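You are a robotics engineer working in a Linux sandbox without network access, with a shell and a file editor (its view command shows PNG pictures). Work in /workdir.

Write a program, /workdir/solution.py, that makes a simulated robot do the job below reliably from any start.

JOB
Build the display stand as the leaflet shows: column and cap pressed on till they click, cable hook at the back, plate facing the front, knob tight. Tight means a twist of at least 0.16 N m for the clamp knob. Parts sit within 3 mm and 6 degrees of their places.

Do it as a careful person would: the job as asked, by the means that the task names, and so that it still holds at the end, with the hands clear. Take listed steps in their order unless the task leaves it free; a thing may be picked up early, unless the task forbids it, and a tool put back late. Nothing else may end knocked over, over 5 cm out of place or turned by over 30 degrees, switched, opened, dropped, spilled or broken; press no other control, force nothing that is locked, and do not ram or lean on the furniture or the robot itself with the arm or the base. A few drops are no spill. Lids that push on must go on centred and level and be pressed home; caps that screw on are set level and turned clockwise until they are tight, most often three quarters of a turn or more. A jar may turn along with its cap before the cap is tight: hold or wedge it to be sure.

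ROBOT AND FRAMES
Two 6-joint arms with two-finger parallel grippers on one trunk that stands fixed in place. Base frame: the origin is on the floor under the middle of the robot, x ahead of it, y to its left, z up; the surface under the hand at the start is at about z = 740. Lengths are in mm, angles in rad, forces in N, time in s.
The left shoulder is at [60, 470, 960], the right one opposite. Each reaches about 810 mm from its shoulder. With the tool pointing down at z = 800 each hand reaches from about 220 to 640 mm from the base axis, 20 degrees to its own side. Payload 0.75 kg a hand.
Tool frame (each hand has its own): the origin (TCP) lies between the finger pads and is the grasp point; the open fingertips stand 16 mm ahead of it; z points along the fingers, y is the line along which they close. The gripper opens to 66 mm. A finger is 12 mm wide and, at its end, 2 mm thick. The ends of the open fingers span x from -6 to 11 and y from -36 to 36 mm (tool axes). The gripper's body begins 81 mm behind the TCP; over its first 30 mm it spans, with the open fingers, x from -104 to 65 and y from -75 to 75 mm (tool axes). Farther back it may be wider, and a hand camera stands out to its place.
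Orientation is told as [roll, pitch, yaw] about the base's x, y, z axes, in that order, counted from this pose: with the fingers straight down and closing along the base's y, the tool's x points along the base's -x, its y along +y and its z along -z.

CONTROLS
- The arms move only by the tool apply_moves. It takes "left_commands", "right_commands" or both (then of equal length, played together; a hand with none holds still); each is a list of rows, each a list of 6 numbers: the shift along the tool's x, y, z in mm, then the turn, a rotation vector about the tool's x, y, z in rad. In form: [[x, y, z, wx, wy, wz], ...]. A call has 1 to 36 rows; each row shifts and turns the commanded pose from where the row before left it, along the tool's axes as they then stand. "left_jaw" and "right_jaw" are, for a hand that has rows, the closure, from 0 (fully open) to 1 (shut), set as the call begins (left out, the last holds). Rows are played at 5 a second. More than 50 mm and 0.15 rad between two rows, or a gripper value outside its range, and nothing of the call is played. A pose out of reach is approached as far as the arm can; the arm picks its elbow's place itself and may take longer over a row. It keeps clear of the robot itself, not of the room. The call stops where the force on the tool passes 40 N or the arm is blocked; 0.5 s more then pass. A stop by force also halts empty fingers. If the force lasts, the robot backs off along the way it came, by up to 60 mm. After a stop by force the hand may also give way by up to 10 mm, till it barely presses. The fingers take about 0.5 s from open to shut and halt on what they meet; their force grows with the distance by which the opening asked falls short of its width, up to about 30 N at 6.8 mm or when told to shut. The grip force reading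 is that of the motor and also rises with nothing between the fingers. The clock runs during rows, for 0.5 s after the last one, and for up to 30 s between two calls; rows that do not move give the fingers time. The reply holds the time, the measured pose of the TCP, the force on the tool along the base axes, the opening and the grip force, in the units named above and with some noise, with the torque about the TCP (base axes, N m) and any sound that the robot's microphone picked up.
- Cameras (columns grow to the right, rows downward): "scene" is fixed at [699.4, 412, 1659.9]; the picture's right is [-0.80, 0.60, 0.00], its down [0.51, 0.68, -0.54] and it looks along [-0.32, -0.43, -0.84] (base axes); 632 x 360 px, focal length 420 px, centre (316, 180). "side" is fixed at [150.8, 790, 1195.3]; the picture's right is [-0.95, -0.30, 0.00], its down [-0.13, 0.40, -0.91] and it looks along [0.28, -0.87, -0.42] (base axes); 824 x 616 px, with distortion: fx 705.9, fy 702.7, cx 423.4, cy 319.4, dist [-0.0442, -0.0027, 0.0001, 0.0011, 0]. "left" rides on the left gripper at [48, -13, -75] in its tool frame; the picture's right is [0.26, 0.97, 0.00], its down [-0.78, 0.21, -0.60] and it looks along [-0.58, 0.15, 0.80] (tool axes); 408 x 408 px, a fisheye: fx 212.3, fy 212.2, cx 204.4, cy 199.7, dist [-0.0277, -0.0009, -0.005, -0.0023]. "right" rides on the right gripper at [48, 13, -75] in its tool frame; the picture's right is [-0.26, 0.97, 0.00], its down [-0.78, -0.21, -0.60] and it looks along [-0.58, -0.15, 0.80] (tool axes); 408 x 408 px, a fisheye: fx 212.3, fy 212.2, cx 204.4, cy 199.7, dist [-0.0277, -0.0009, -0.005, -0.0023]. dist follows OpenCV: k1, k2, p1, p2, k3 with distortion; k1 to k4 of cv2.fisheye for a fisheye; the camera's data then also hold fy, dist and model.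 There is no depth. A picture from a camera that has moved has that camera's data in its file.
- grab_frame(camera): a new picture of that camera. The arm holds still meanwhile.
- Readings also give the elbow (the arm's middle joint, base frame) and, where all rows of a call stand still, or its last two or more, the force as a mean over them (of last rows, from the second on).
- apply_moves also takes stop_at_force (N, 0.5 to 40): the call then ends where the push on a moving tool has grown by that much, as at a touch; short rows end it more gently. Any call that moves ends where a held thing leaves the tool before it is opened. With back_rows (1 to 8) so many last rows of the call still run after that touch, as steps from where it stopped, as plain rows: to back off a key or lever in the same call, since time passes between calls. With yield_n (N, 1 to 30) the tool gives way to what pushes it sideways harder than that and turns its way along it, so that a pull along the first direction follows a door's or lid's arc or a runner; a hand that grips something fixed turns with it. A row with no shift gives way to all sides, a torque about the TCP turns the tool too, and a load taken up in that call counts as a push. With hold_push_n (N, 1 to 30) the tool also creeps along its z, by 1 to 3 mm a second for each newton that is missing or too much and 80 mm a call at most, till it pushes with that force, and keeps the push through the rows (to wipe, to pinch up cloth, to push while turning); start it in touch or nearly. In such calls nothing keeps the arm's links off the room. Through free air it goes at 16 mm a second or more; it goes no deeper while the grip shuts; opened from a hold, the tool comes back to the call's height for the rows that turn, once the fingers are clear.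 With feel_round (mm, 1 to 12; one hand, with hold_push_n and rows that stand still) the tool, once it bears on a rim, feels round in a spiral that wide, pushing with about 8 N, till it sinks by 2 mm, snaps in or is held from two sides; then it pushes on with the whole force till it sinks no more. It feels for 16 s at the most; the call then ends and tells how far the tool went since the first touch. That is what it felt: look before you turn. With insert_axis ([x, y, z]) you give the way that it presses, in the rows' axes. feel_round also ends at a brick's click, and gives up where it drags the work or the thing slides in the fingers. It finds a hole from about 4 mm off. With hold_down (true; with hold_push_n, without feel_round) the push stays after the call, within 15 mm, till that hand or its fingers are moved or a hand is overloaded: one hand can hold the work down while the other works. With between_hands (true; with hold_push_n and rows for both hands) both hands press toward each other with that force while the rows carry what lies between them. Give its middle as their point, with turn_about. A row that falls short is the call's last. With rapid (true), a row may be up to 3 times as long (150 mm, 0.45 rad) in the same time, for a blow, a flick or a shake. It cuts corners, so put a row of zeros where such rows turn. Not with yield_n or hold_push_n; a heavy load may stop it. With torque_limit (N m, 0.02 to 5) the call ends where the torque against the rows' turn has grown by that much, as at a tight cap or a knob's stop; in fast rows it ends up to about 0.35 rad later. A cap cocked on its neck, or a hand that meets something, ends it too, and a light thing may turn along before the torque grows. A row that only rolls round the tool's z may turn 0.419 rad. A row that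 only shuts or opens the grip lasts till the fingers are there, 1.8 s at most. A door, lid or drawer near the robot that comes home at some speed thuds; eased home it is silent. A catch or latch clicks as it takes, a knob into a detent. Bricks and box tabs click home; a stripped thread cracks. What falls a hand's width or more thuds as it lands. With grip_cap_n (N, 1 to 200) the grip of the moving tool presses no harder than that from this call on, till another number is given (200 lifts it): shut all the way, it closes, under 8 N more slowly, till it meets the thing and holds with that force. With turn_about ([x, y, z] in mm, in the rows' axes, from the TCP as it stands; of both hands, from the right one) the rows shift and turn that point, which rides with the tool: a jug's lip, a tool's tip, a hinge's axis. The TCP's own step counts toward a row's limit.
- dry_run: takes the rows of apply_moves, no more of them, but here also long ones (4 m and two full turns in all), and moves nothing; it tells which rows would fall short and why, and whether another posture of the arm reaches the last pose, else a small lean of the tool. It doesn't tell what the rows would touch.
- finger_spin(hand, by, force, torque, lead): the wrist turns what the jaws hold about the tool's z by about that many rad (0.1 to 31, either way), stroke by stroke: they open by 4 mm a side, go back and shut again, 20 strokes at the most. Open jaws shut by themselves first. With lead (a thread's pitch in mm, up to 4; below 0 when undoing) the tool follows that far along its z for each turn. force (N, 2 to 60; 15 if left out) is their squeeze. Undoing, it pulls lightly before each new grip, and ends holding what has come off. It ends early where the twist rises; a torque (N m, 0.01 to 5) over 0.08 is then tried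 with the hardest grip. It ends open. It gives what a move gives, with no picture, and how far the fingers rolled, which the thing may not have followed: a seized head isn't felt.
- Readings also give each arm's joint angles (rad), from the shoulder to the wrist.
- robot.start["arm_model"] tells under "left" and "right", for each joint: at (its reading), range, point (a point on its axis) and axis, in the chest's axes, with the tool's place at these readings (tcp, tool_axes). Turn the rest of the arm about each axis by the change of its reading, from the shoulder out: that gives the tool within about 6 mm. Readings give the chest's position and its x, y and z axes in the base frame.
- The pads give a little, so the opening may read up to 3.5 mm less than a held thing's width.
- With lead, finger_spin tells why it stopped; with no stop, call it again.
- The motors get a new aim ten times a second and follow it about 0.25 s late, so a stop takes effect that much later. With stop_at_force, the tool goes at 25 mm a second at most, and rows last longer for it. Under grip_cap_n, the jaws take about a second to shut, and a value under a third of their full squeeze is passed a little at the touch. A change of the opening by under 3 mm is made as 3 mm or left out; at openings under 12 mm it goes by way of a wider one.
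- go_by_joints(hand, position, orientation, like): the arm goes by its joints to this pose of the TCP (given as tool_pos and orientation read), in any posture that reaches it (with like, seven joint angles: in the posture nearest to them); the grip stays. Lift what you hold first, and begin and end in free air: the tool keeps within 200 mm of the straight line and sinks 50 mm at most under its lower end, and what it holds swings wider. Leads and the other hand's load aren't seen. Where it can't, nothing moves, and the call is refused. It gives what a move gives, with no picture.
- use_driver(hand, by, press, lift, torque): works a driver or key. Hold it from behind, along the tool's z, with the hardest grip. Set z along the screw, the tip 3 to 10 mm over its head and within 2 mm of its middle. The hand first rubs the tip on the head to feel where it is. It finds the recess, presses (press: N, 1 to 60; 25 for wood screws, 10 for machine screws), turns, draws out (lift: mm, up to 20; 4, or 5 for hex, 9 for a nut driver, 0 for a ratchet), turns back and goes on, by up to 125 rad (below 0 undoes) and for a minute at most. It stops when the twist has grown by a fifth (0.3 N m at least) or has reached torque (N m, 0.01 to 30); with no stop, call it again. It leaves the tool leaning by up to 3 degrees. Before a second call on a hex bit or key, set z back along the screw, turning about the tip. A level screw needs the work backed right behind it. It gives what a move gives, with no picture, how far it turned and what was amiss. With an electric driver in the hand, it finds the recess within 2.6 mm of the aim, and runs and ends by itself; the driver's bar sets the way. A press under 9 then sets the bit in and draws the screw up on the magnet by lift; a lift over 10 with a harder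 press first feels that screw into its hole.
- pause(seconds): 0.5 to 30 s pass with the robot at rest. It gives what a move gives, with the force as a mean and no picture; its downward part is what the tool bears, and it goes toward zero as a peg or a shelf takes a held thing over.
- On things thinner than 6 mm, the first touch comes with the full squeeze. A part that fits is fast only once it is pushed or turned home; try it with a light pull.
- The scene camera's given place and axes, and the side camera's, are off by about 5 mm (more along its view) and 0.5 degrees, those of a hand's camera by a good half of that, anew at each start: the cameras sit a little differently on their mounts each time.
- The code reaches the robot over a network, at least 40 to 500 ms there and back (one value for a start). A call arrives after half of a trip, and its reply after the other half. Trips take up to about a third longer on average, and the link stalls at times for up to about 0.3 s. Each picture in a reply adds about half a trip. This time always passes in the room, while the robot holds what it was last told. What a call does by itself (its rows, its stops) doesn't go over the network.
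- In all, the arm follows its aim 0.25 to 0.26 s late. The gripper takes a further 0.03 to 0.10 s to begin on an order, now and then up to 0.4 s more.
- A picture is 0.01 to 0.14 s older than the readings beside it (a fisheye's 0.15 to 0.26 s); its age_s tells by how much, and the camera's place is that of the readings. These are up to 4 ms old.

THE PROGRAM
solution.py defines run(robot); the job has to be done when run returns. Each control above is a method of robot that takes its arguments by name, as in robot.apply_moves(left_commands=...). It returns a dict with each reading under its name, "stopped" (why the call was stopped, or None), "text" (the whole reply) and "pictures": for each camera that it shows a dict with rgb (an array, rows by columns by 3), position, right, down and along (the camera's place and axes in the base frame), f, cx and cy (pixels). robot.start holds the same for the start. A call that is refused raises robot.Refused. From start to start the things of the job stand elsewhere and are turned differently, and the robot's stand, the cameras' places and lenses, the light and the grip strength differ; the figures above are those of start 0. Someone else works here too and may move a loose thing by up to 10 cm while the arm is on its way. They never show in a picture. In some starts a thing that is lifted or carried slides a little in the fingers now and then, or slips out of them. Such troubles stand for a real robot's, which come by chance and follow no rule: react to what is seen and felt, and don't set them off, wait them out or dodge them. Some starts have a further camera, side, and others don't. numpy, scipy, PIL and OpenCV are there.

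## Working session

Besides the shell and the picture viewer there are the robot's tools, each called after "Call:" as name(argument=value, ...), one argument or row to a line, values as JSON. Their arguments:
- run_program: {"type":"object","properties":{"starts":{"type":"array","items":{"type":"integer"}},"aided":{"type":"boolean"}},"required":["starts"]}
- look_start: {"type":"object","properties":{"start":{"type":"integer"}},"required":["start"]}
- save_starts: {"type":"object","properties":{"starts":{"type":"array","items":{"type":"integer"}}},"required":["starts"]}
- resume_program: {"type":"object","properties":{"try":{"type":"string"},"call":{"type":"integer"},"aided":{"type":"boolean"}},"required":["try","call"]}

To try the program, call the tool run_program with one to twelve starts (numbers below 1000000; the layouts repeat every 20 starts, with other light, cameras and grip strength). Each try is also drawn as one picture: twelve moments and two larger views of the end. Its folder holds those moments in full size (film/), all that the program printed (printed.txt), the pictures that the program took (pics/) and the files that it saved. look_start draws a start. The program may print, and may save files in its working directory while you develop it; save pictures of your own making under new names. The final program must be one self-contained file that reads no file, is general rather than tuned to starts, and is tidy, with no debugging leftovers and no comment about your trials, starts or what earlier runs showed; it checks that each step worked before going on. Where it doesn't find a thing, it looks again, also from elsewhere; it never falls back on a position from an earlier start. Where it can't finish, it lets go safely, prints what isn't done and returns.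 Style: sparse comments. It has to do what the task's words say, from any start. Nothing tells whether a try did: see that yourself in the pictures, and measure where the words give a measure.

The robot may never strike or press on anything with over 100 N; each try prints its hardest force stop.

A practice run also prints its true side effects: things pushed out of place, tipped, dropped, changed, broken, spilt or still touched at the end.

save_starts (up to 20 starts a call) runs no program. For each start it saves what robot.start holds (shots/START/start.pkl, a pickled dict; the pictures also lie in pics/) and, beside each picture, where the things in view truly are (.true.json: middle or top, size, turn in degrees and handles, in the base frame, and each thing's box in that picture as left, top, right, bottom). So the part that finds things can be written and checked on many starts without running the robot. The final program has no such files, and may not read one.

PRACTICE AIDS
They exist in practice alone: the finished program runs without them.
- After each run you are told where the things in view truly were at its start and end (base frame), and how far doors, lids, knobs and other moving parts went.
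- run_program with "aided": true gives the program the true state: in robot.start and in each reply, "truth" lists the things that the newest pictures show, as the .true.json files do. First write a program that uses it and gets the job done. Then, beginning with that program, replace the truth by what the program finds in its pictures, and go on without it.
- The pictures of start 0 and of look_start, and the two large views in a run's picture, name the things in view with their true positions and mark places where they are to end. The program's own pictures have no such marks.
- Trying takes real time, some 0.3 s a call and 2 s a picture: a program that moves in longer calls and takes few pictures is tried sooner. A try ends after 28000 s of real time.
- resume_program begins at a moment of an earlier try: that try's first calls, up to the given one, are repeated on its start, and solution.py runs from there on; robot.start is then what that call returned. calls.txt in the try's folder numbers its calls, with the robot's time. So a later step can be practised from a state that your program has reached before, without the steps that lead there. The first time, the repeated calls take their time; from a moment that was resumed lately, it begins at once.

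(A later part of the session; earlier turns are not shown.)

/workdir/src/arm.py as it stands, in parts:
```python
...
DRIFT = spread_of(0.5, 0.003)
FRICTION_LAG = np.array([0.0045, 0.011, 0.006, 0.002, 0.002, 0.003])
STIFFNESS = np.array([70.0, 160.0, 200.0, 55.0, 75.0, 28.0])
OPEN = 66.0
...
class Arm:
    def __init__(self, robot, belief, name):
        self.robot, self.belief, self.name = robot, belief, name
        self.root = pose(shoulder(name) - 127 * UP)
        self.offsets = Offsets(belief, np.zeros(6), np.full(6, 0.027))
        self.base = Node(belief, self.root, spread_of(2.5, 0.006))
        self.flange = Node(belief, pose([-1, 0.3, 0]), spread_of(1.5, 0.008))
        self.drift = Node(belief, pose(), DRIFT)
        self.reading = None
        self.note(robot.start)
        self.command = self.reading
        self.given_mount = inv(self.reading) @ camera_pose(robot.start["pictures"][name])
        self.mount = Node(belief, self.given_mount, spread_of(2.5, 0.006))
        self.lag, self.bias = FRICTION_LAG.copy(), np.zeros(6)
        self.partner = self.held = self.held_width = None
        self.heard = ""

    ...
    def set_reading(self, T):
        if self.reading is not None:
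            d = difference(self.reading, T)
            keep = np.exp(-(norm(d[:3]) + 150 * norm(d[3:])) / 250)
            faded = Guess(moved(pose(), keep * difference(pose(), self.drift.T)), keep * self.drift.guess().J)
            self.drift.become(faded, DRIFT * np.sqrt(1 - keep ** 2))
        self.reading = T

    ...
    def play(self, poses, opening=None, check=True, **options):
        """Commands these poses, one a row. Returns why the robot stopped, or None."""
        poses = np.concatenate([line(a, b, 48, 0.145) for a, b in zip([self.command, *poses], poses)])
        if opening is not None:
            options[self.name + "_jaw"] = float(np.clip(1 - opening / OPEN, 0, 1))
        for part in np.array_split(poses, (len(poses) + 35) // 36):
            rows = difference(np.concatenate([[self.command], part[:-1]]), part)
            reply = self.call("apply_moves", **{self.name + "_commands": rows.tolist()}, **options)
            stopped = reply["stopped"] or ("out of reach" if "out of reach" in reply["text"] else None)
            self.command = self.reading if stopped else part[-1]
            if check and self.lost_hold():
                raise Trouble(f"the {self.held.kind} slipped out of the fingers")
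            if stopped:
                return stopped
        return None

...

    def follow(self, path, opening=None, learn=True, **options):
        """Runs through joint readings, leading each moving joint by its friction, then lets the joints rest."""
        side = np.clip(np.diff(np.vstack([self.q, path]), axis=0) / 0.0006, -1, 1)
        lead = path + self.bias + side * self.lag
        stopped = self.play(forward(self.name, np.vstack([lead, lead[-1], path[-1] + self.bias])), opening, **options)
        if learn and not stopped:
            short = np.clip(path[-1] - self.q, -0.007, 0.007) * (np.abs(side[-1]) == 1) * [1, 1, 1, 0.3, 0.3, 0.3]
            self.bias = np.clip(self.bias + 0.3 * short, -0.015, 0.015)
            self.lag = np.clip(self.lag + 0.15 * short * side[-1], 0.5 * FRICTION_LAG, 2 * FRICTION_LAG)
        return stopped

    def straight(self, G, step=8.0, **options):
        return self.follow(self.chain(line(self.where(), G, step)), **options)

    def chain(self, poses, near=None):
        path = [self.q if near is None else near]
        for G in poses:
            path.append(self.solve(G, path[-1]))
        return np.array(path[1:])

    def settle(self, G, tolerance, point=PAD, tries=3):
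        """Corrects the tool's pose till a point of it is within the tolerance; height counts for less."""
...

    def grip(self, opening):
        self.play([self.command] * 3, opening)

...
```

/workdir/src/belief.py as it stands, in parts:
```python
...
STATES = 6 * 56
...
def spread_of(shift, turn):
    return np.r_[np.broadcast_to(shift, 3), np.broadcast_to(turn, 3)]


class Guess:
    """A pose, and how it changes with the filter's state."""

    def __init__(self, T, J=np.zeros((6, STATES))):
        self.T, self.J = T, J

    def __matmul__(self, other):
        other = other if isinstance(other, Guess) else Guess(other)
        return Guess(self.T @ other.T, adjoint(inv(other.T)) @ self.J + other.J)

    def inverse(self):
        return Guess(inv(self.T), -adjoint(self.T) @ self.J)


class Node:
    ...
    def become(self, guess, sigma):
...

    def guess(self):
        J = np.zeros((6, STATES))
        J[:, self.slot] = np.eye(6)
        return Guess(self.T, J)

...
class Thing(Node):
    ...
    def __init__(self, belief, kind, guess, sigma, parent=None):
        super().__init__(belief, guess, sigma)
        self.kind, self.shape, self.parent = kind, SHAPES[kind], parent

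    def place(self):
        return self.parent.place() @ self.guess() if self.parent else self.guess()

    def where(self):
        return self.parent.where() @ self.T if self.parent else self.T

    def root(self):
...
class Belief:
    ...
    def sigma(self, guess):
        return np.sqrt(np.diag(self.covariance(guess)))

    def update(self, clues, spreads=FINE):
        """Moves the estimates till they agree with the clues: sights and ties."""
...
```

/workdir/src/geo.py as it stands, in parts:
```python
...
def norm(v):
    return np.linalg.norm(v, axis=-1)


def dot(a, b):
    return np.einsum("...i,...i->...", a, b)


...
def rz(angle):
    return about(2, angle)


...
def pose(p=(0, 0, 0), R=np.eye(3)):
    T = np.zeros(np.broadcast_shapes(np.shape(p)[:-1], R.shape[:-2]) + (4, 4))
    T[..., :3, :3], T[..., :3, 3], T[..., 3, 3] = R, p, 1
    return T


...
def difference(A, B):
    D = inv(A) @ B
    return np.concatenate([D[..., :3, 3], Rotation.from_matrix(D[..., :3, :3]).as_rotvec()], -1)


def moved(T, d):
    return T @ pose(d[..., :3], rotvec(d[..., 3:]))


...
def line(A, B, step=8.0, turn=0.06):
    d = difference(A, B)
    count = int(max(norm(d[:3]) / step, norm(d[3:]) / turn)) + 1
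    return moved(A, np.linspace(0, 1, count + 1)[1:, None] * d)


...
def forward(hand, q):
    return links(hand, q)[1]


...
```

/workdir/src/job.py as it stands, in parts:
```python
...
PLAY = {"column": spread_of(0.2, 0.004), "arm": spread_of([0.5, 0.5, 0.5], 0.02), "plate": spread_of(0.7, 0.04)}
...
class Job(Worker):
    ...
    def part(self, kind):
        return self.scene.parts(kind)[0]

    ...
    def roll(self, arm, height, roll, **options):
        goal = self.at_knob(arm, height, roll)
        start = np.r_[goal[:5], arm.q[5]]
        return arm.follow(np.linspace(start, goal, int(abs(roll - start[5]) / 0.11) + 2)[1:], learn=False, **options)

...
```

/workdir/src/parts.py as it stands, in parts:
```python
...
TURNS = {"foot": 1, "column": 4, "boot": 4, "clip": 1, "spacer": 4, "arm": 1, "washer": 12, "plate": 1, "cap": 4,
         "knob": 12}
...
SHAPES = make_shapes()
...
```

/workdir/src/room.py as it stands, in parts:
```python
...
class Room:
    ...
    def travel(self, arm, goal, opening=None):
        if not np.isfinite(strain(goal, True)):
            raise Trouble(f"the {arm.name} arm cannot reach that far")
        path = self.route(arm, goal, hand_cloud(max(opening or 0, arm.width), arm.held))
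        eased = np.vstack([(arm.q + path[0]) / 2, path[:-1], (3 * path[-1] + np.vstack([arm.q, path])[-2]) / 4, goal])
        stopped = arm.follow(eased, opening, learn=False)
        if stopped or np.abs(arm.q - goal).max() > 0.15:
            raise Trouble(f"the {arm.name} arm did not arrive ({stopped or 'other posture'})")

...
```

View /workdir/pics/a.png

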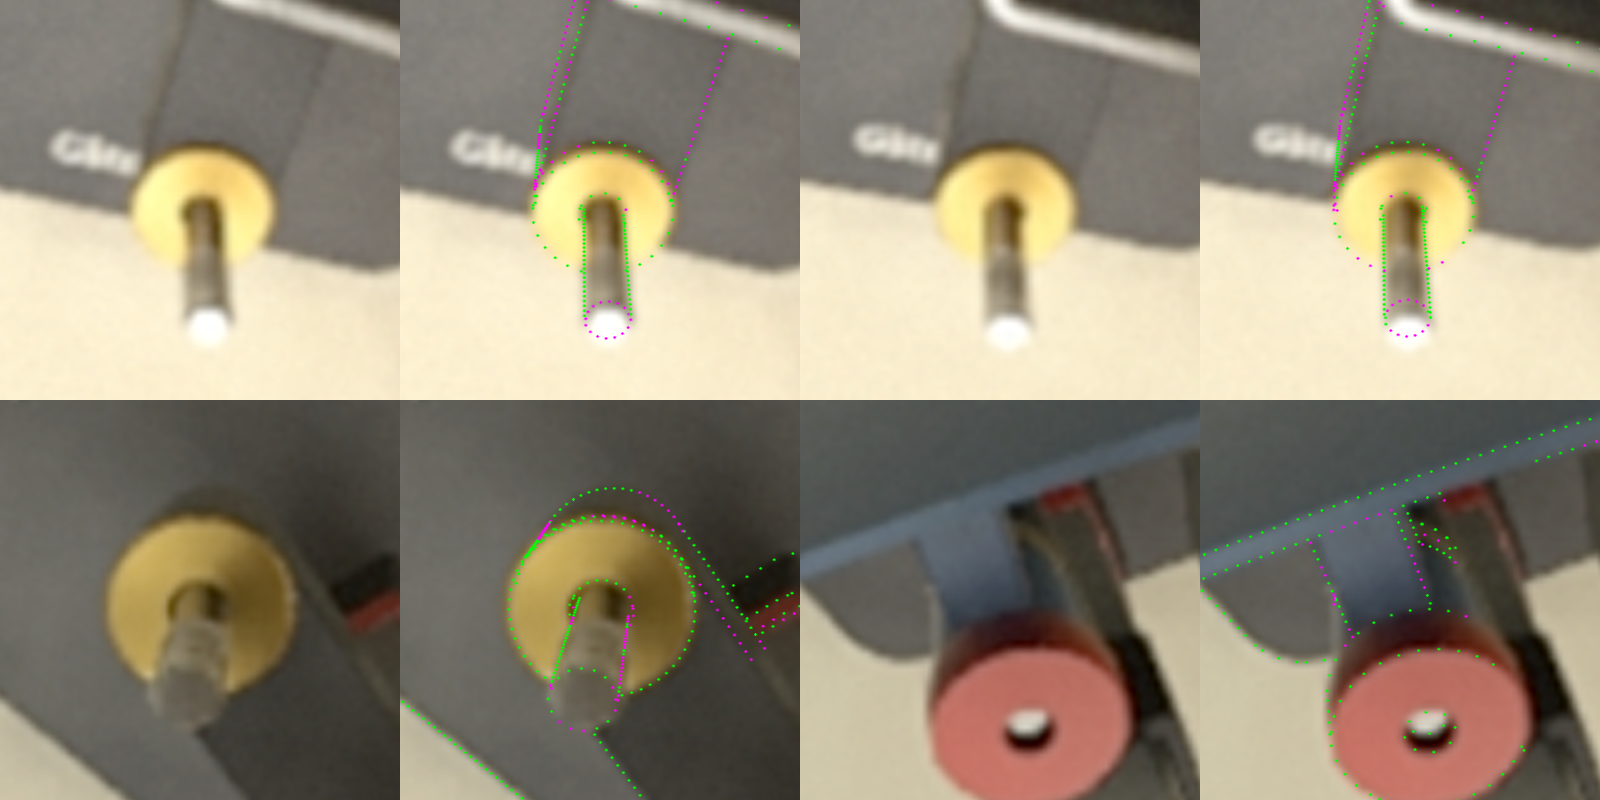

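```bash
cd /workdir && cp -r src old/src_024 && python3 - <<'EOF'
import re
def sub(f,a,b,n=1):
    s=open(f).read(); assert s.count(a)>=1,(f,a); open(f,'w').write(s.replace(a,b) if n==0 else s.replace(a,b,n))
f='src/arm.py'
sub(f,'''FRICTION_LAG = np.array([0.0045, 0.011, 0.006, 0.002, 0.002, 0.003])
''','''FRICTION_LAG = np.array([0.005, 0.013, 0.007, 0.003, 0.002, 0.003])
SCATTER = np.array([0.002, 0.003, 0.003, 0.008, 0.006, 0.008])
''')
sub(f,'''        self.lag, self.bias = FRICTION_LAG.copy(), np.zeros(6)
''','''        self.bias, self.lag = np.zeros(6), FRICTION_LAG.copy()
        self.doubt = np.array([np.diag([0.006, 0.25 * lag]) ** 2 for lag in FRICTION_LAG])
''')
sub(f,'''            keep = np.exp(-(norm(d[:3]) + 150 * norm(d[3:])) / 250)
            faded = Guess(moved(pose(), keep * difference(pose(), self.drift.T)), keep * self.drift.guess().J)
            self.drift.become(faded, DRIFT * np.sqrt(1 - keep ** 2))
''','''            self.drift.fade(pose(), DRIFT, np.exp(-(norm(d[:3]) + 150 * norm(d[3:])) / 250))
''')
sub(f,'''        poses = np.concatenate([line(a, b, 48, 0.145) for a, b in zip([self.command, *poses], poses)])
''','''        poses = np.concatenate([line(a, b, 48, 0.41 if norm(difference(a, b)[:5]) < 1e-7 else 0.145)
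                                for a, b in zip([self.command, *poses], poses)])
''')
sub(f,'''            rows = difference(np.concatenate([[self.command], part[:-1]]), part)
''','''            rows = difference(np.concatenate([[self.command], part[:-1]]), part).round(7)
''')
s=open(f).read()
a=s.index('    def follow('); b=s.index('    def straight(')
s=s[:a]+'''    def follow(self, path, opening=None, learn=True, **options):
        """Runs through joint readings, leading each moving joint by its friction, then lets the joints rest."""
        side = np.clip(np.diff(np.vstack([self.q, path]), axis=0) / 0.0006, -1, 1)
        lead = path + self.bias + side * self.lag
        self.doubt[:, 0, 0] += min(0.001 + 0.015 * norm((path[-1] - self.q)[:5]), 0.007) ** 2
        self.doubt[:, 1, 1] += (0.03 * FRICTION_LAG) ** 2
        stopped = self.play(forward(self.name, np.vstack([lead, lead[-1], path[-1] + self.bias])), opening, **options)
        if learn and not stopped:
            self.learn(np.clip(path[-1] - self.q, -0.02, 0.02), side[-1])
        return stopped

    def learn(self, short, side):
        """Adapts each joint's sag and friction to how far it fell short, coming from the given side."""
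        H = np.c_[np.ones(6), side]
        spread = dot(self.doubt, H[:, None])
        gain = spread * ((np.abs(side) == 1) / (dot(H, spread) + SCATTER ** 2))[:, None]
        self.bias = np.clip(self.bias + gain[:, 0] * short, -0.04, 0.04)
        self.lag = np.clip(self.lag + gain[:, 1] * short, 0.5 * FRICTION_LAG, 1.8 * FRICTION_LAG)
        self.doubt -= gain[:, :, None] * spread[:, None]

'''+s[b:]
s=s.replace('''    def grip(self, opening):''','''    def roll(self, angle, step, **options):
        turns = np.linspace(0, angle, int(abs(angle) / step) + 2)[1:]
        return self.play(self.command @ pose(R=rz(turns)), **options)

    def grip(self, opening):''')
open(f,'w').write(s)
sub('src/room.py','arm.follow(eased, opening, learn=False)','arm.follow(eased, opening)')
f='src/belief.py'
sub(f,'''    def guess(self):
        J = np.zeros((6, STATES))''','''    def fade(self, rest, sigma, keep):
        """Lets the estimate slip back toward a pose round which it scatters by sigma."""
        faded = Guess(moved(rest, keep * difference(rest, self.T)), keep * self.guess().J)
        self.become(faded, sigma * np.sqrt(1 - keep ** 2))

    def guess(self):
        J = np.zeros((6, STATES))''')
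sub(f,'''        self.kind, self.shape, self.parent = kind, SHAPES[kind], parent
''','''        self.kind, self.shape, self.parent = kind, SHAPES[kind], parent
        self.rest = None

    def rest_at(self, T):
        """Takes it that the part sits on its parent at this pose, with some play."""
        self.rest = T
        self.become(T, PLAY[self.kind])
''')
sub(f,'''class Guess:''','''PLAY = dict.fromkeys(TURNS, spread_of(0.6, 0.02))
PLAY.update(column=spread_of(0.2, 0.004), arm=spread_of(0.5, 0.016), plate=spread_of(0.7, 0.035))


class Guess:''')
EOF
cat t13.py; cat t14.py | head -30; ls lay
```

```text
import os; os.environ['OPENBLAS_NUM_THREADS']='1'
exec(open('t11.py').read().replace("if __name__=='__main__'","if 0"))
st=pickle.load(open('shots/0/start.pkl','rb'))
def world(s):
    class Rb: start=st
    b=Belief(); A=[Arm(Rb,b,h) for h in SIDE]; sc=Scene(b); A[0].partner,A[1].partner=A[1],A[0]
    L=pickle.load(open(f'lay/{s}.pkl','rb')); sc.board.T=L[0][1]
    for k,T in L[1:]: sc.things.append(Thing(b,k,T,np.zeros(6)))
    sc.furnish()
    return sc,A,Planner(sc,A)
def grab(arm,part,tool,width): part.parent=arm; part.T=inv(tool); arm.held=part; arm.width=width-1.5
def sim(s):
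    sc,A,P=world(s); foot=sc.parts('foot')[0]; out=f'{s}:'; t0=time.time(); extra=[]
    step_of=lambda k:next(x for x in STEPS if x.kind==k)
    def stage(step,arm,part,keep=()):
        S=P.choose_spot(step,arm,keep); part.parent=None; part.T=S; arm.held=None; extra.append((part.kind,S))
    for i in range(5):
        d=P.choose_drag(foot,STEPS); out+=f' [{P.note[0]:.1f}>{P.note[1]:.1f}]'
        if d is None: break
        arm,g,path,bl,full=d
        for p in bl:
            keep=[(foot.shape,T) for T in full[::3]]+[(foot.shape,full[-1])]
            c,a,tool,w=P.choose_pick(step_of(p.kind),p,keep); out+=f' move {p.kind} {c:.1f}'
            if not np.isfinite(c): break
            grab(a,p,tool,w); stage(step_of(p.kind),a,p,keep)
        m=path[-1][:3,3]-path[0][:3,3]
        out+=f' drag {arm.name[0]} {norm(m):.0f} dir {np.degrees(wrap(np.arctan2(m[1],m[0])-heading(foot.T))):.0f} t{np.degrees(tilt(g)):.0f}'
        foot.T=path[-1]; extra.append(('foot',foot.T))
    out+=f' ({time.time()-t0:.0f}s)\n   '
    placed={'foot':foot}
    for step in STEPS:
        for k in range(4):
            part=[p for p in sc.parts(step.kind) if p.parent is None][0]
            c,a,tool,w=P.choose_pick(step,part)
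            out+=f' {step.kind[:4]}:{a.name[0]}{c:.1f}t{np.degrees(tilt(part.T@tool)):.0f}'
            if not np.isfinite(c): break
            grab(a,part,tool,w)
            c2,seat,low=P.choose_seat(step,a); out+=f'/{c2:.1f}'
            if c2<c+0.3 and (np.isfinite(c2)):
                out+=f'l{low:.0f}'; break
            try: stage(step,a,part); out+='*'
            except Trouble as e: out+='NOROOM'; break
        part.parent=placed[step.base]; part.T=step.seat; a.held=None; placed[step.kind]=part
    print(out,f'({time.time()-t0:.0f}s)',flush=True)
    return draw(pickle.load(open(f'lay/{s}.pkl','rb')),str(s),extra)
if __name__=='__main__':
    for s in map(int,sys.argv[1:]): cv2.imwrite(f'pics/plan{s:02d}.png',sim(s))
exec(open('t13.py').read().replace("if __name__=='__main__'","if 0"))
def dbg(s,kind):
    sc,A,P=world(s); p=sc.parts(kind)[0]; g=all_grasps(kind)
    print(s,kind,p.T[:3,3],np.degrees(heading(p.T)),[int(norm((p.T[:3,3]-shoulder(h))[:2])) for h in SIDE],[int(np.degrees(np.arctan2(*(p.T[:3,3]-shoulder(h))[1::-1]))) for h in SIDE], 'board',apply(inv(sc.board.T),p.T[:3,3]))
    c0=P.take(g,p.T); c1=P.take(g,p.T,sc.obstacles([p])); G=p.T@g.tool
    for a in range(2):
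        for i in np.argsort(c0[a])[:6]:
            if np.isfinite(c0[a,i]):
                ways=np.array([backed(G[i],60),backed(G[i],30),G[i],raised(G[i],45)]); gaps=[empty_hand(g.width[i]+SLACK).gap(ways,[o],30).min() for o in sc.obstacles([p])]
                print('  ',a,i,round(c0[a,i],2),round(c1[a,i],2),'tilt',round(np.degrees(tilt(G[i]))),A[a].solve(G[i]),np.argmin(gaps),round(min(gaps),1))
for a in sys.argv[1:]: dbg(int(a.split(':')[0]),a.split(':')[1])
0.pkl
1.pkl
10.pkl
11.pkl
12.pkl
13.pkl
14.pkl
15.pkl
16.pkl
17.pkl
18.pkl
19.pkl
2.pkl
3.pkl
4.pkl
5.pkl
6.pkl
7.pkl
8.pkl
9.pkl
```

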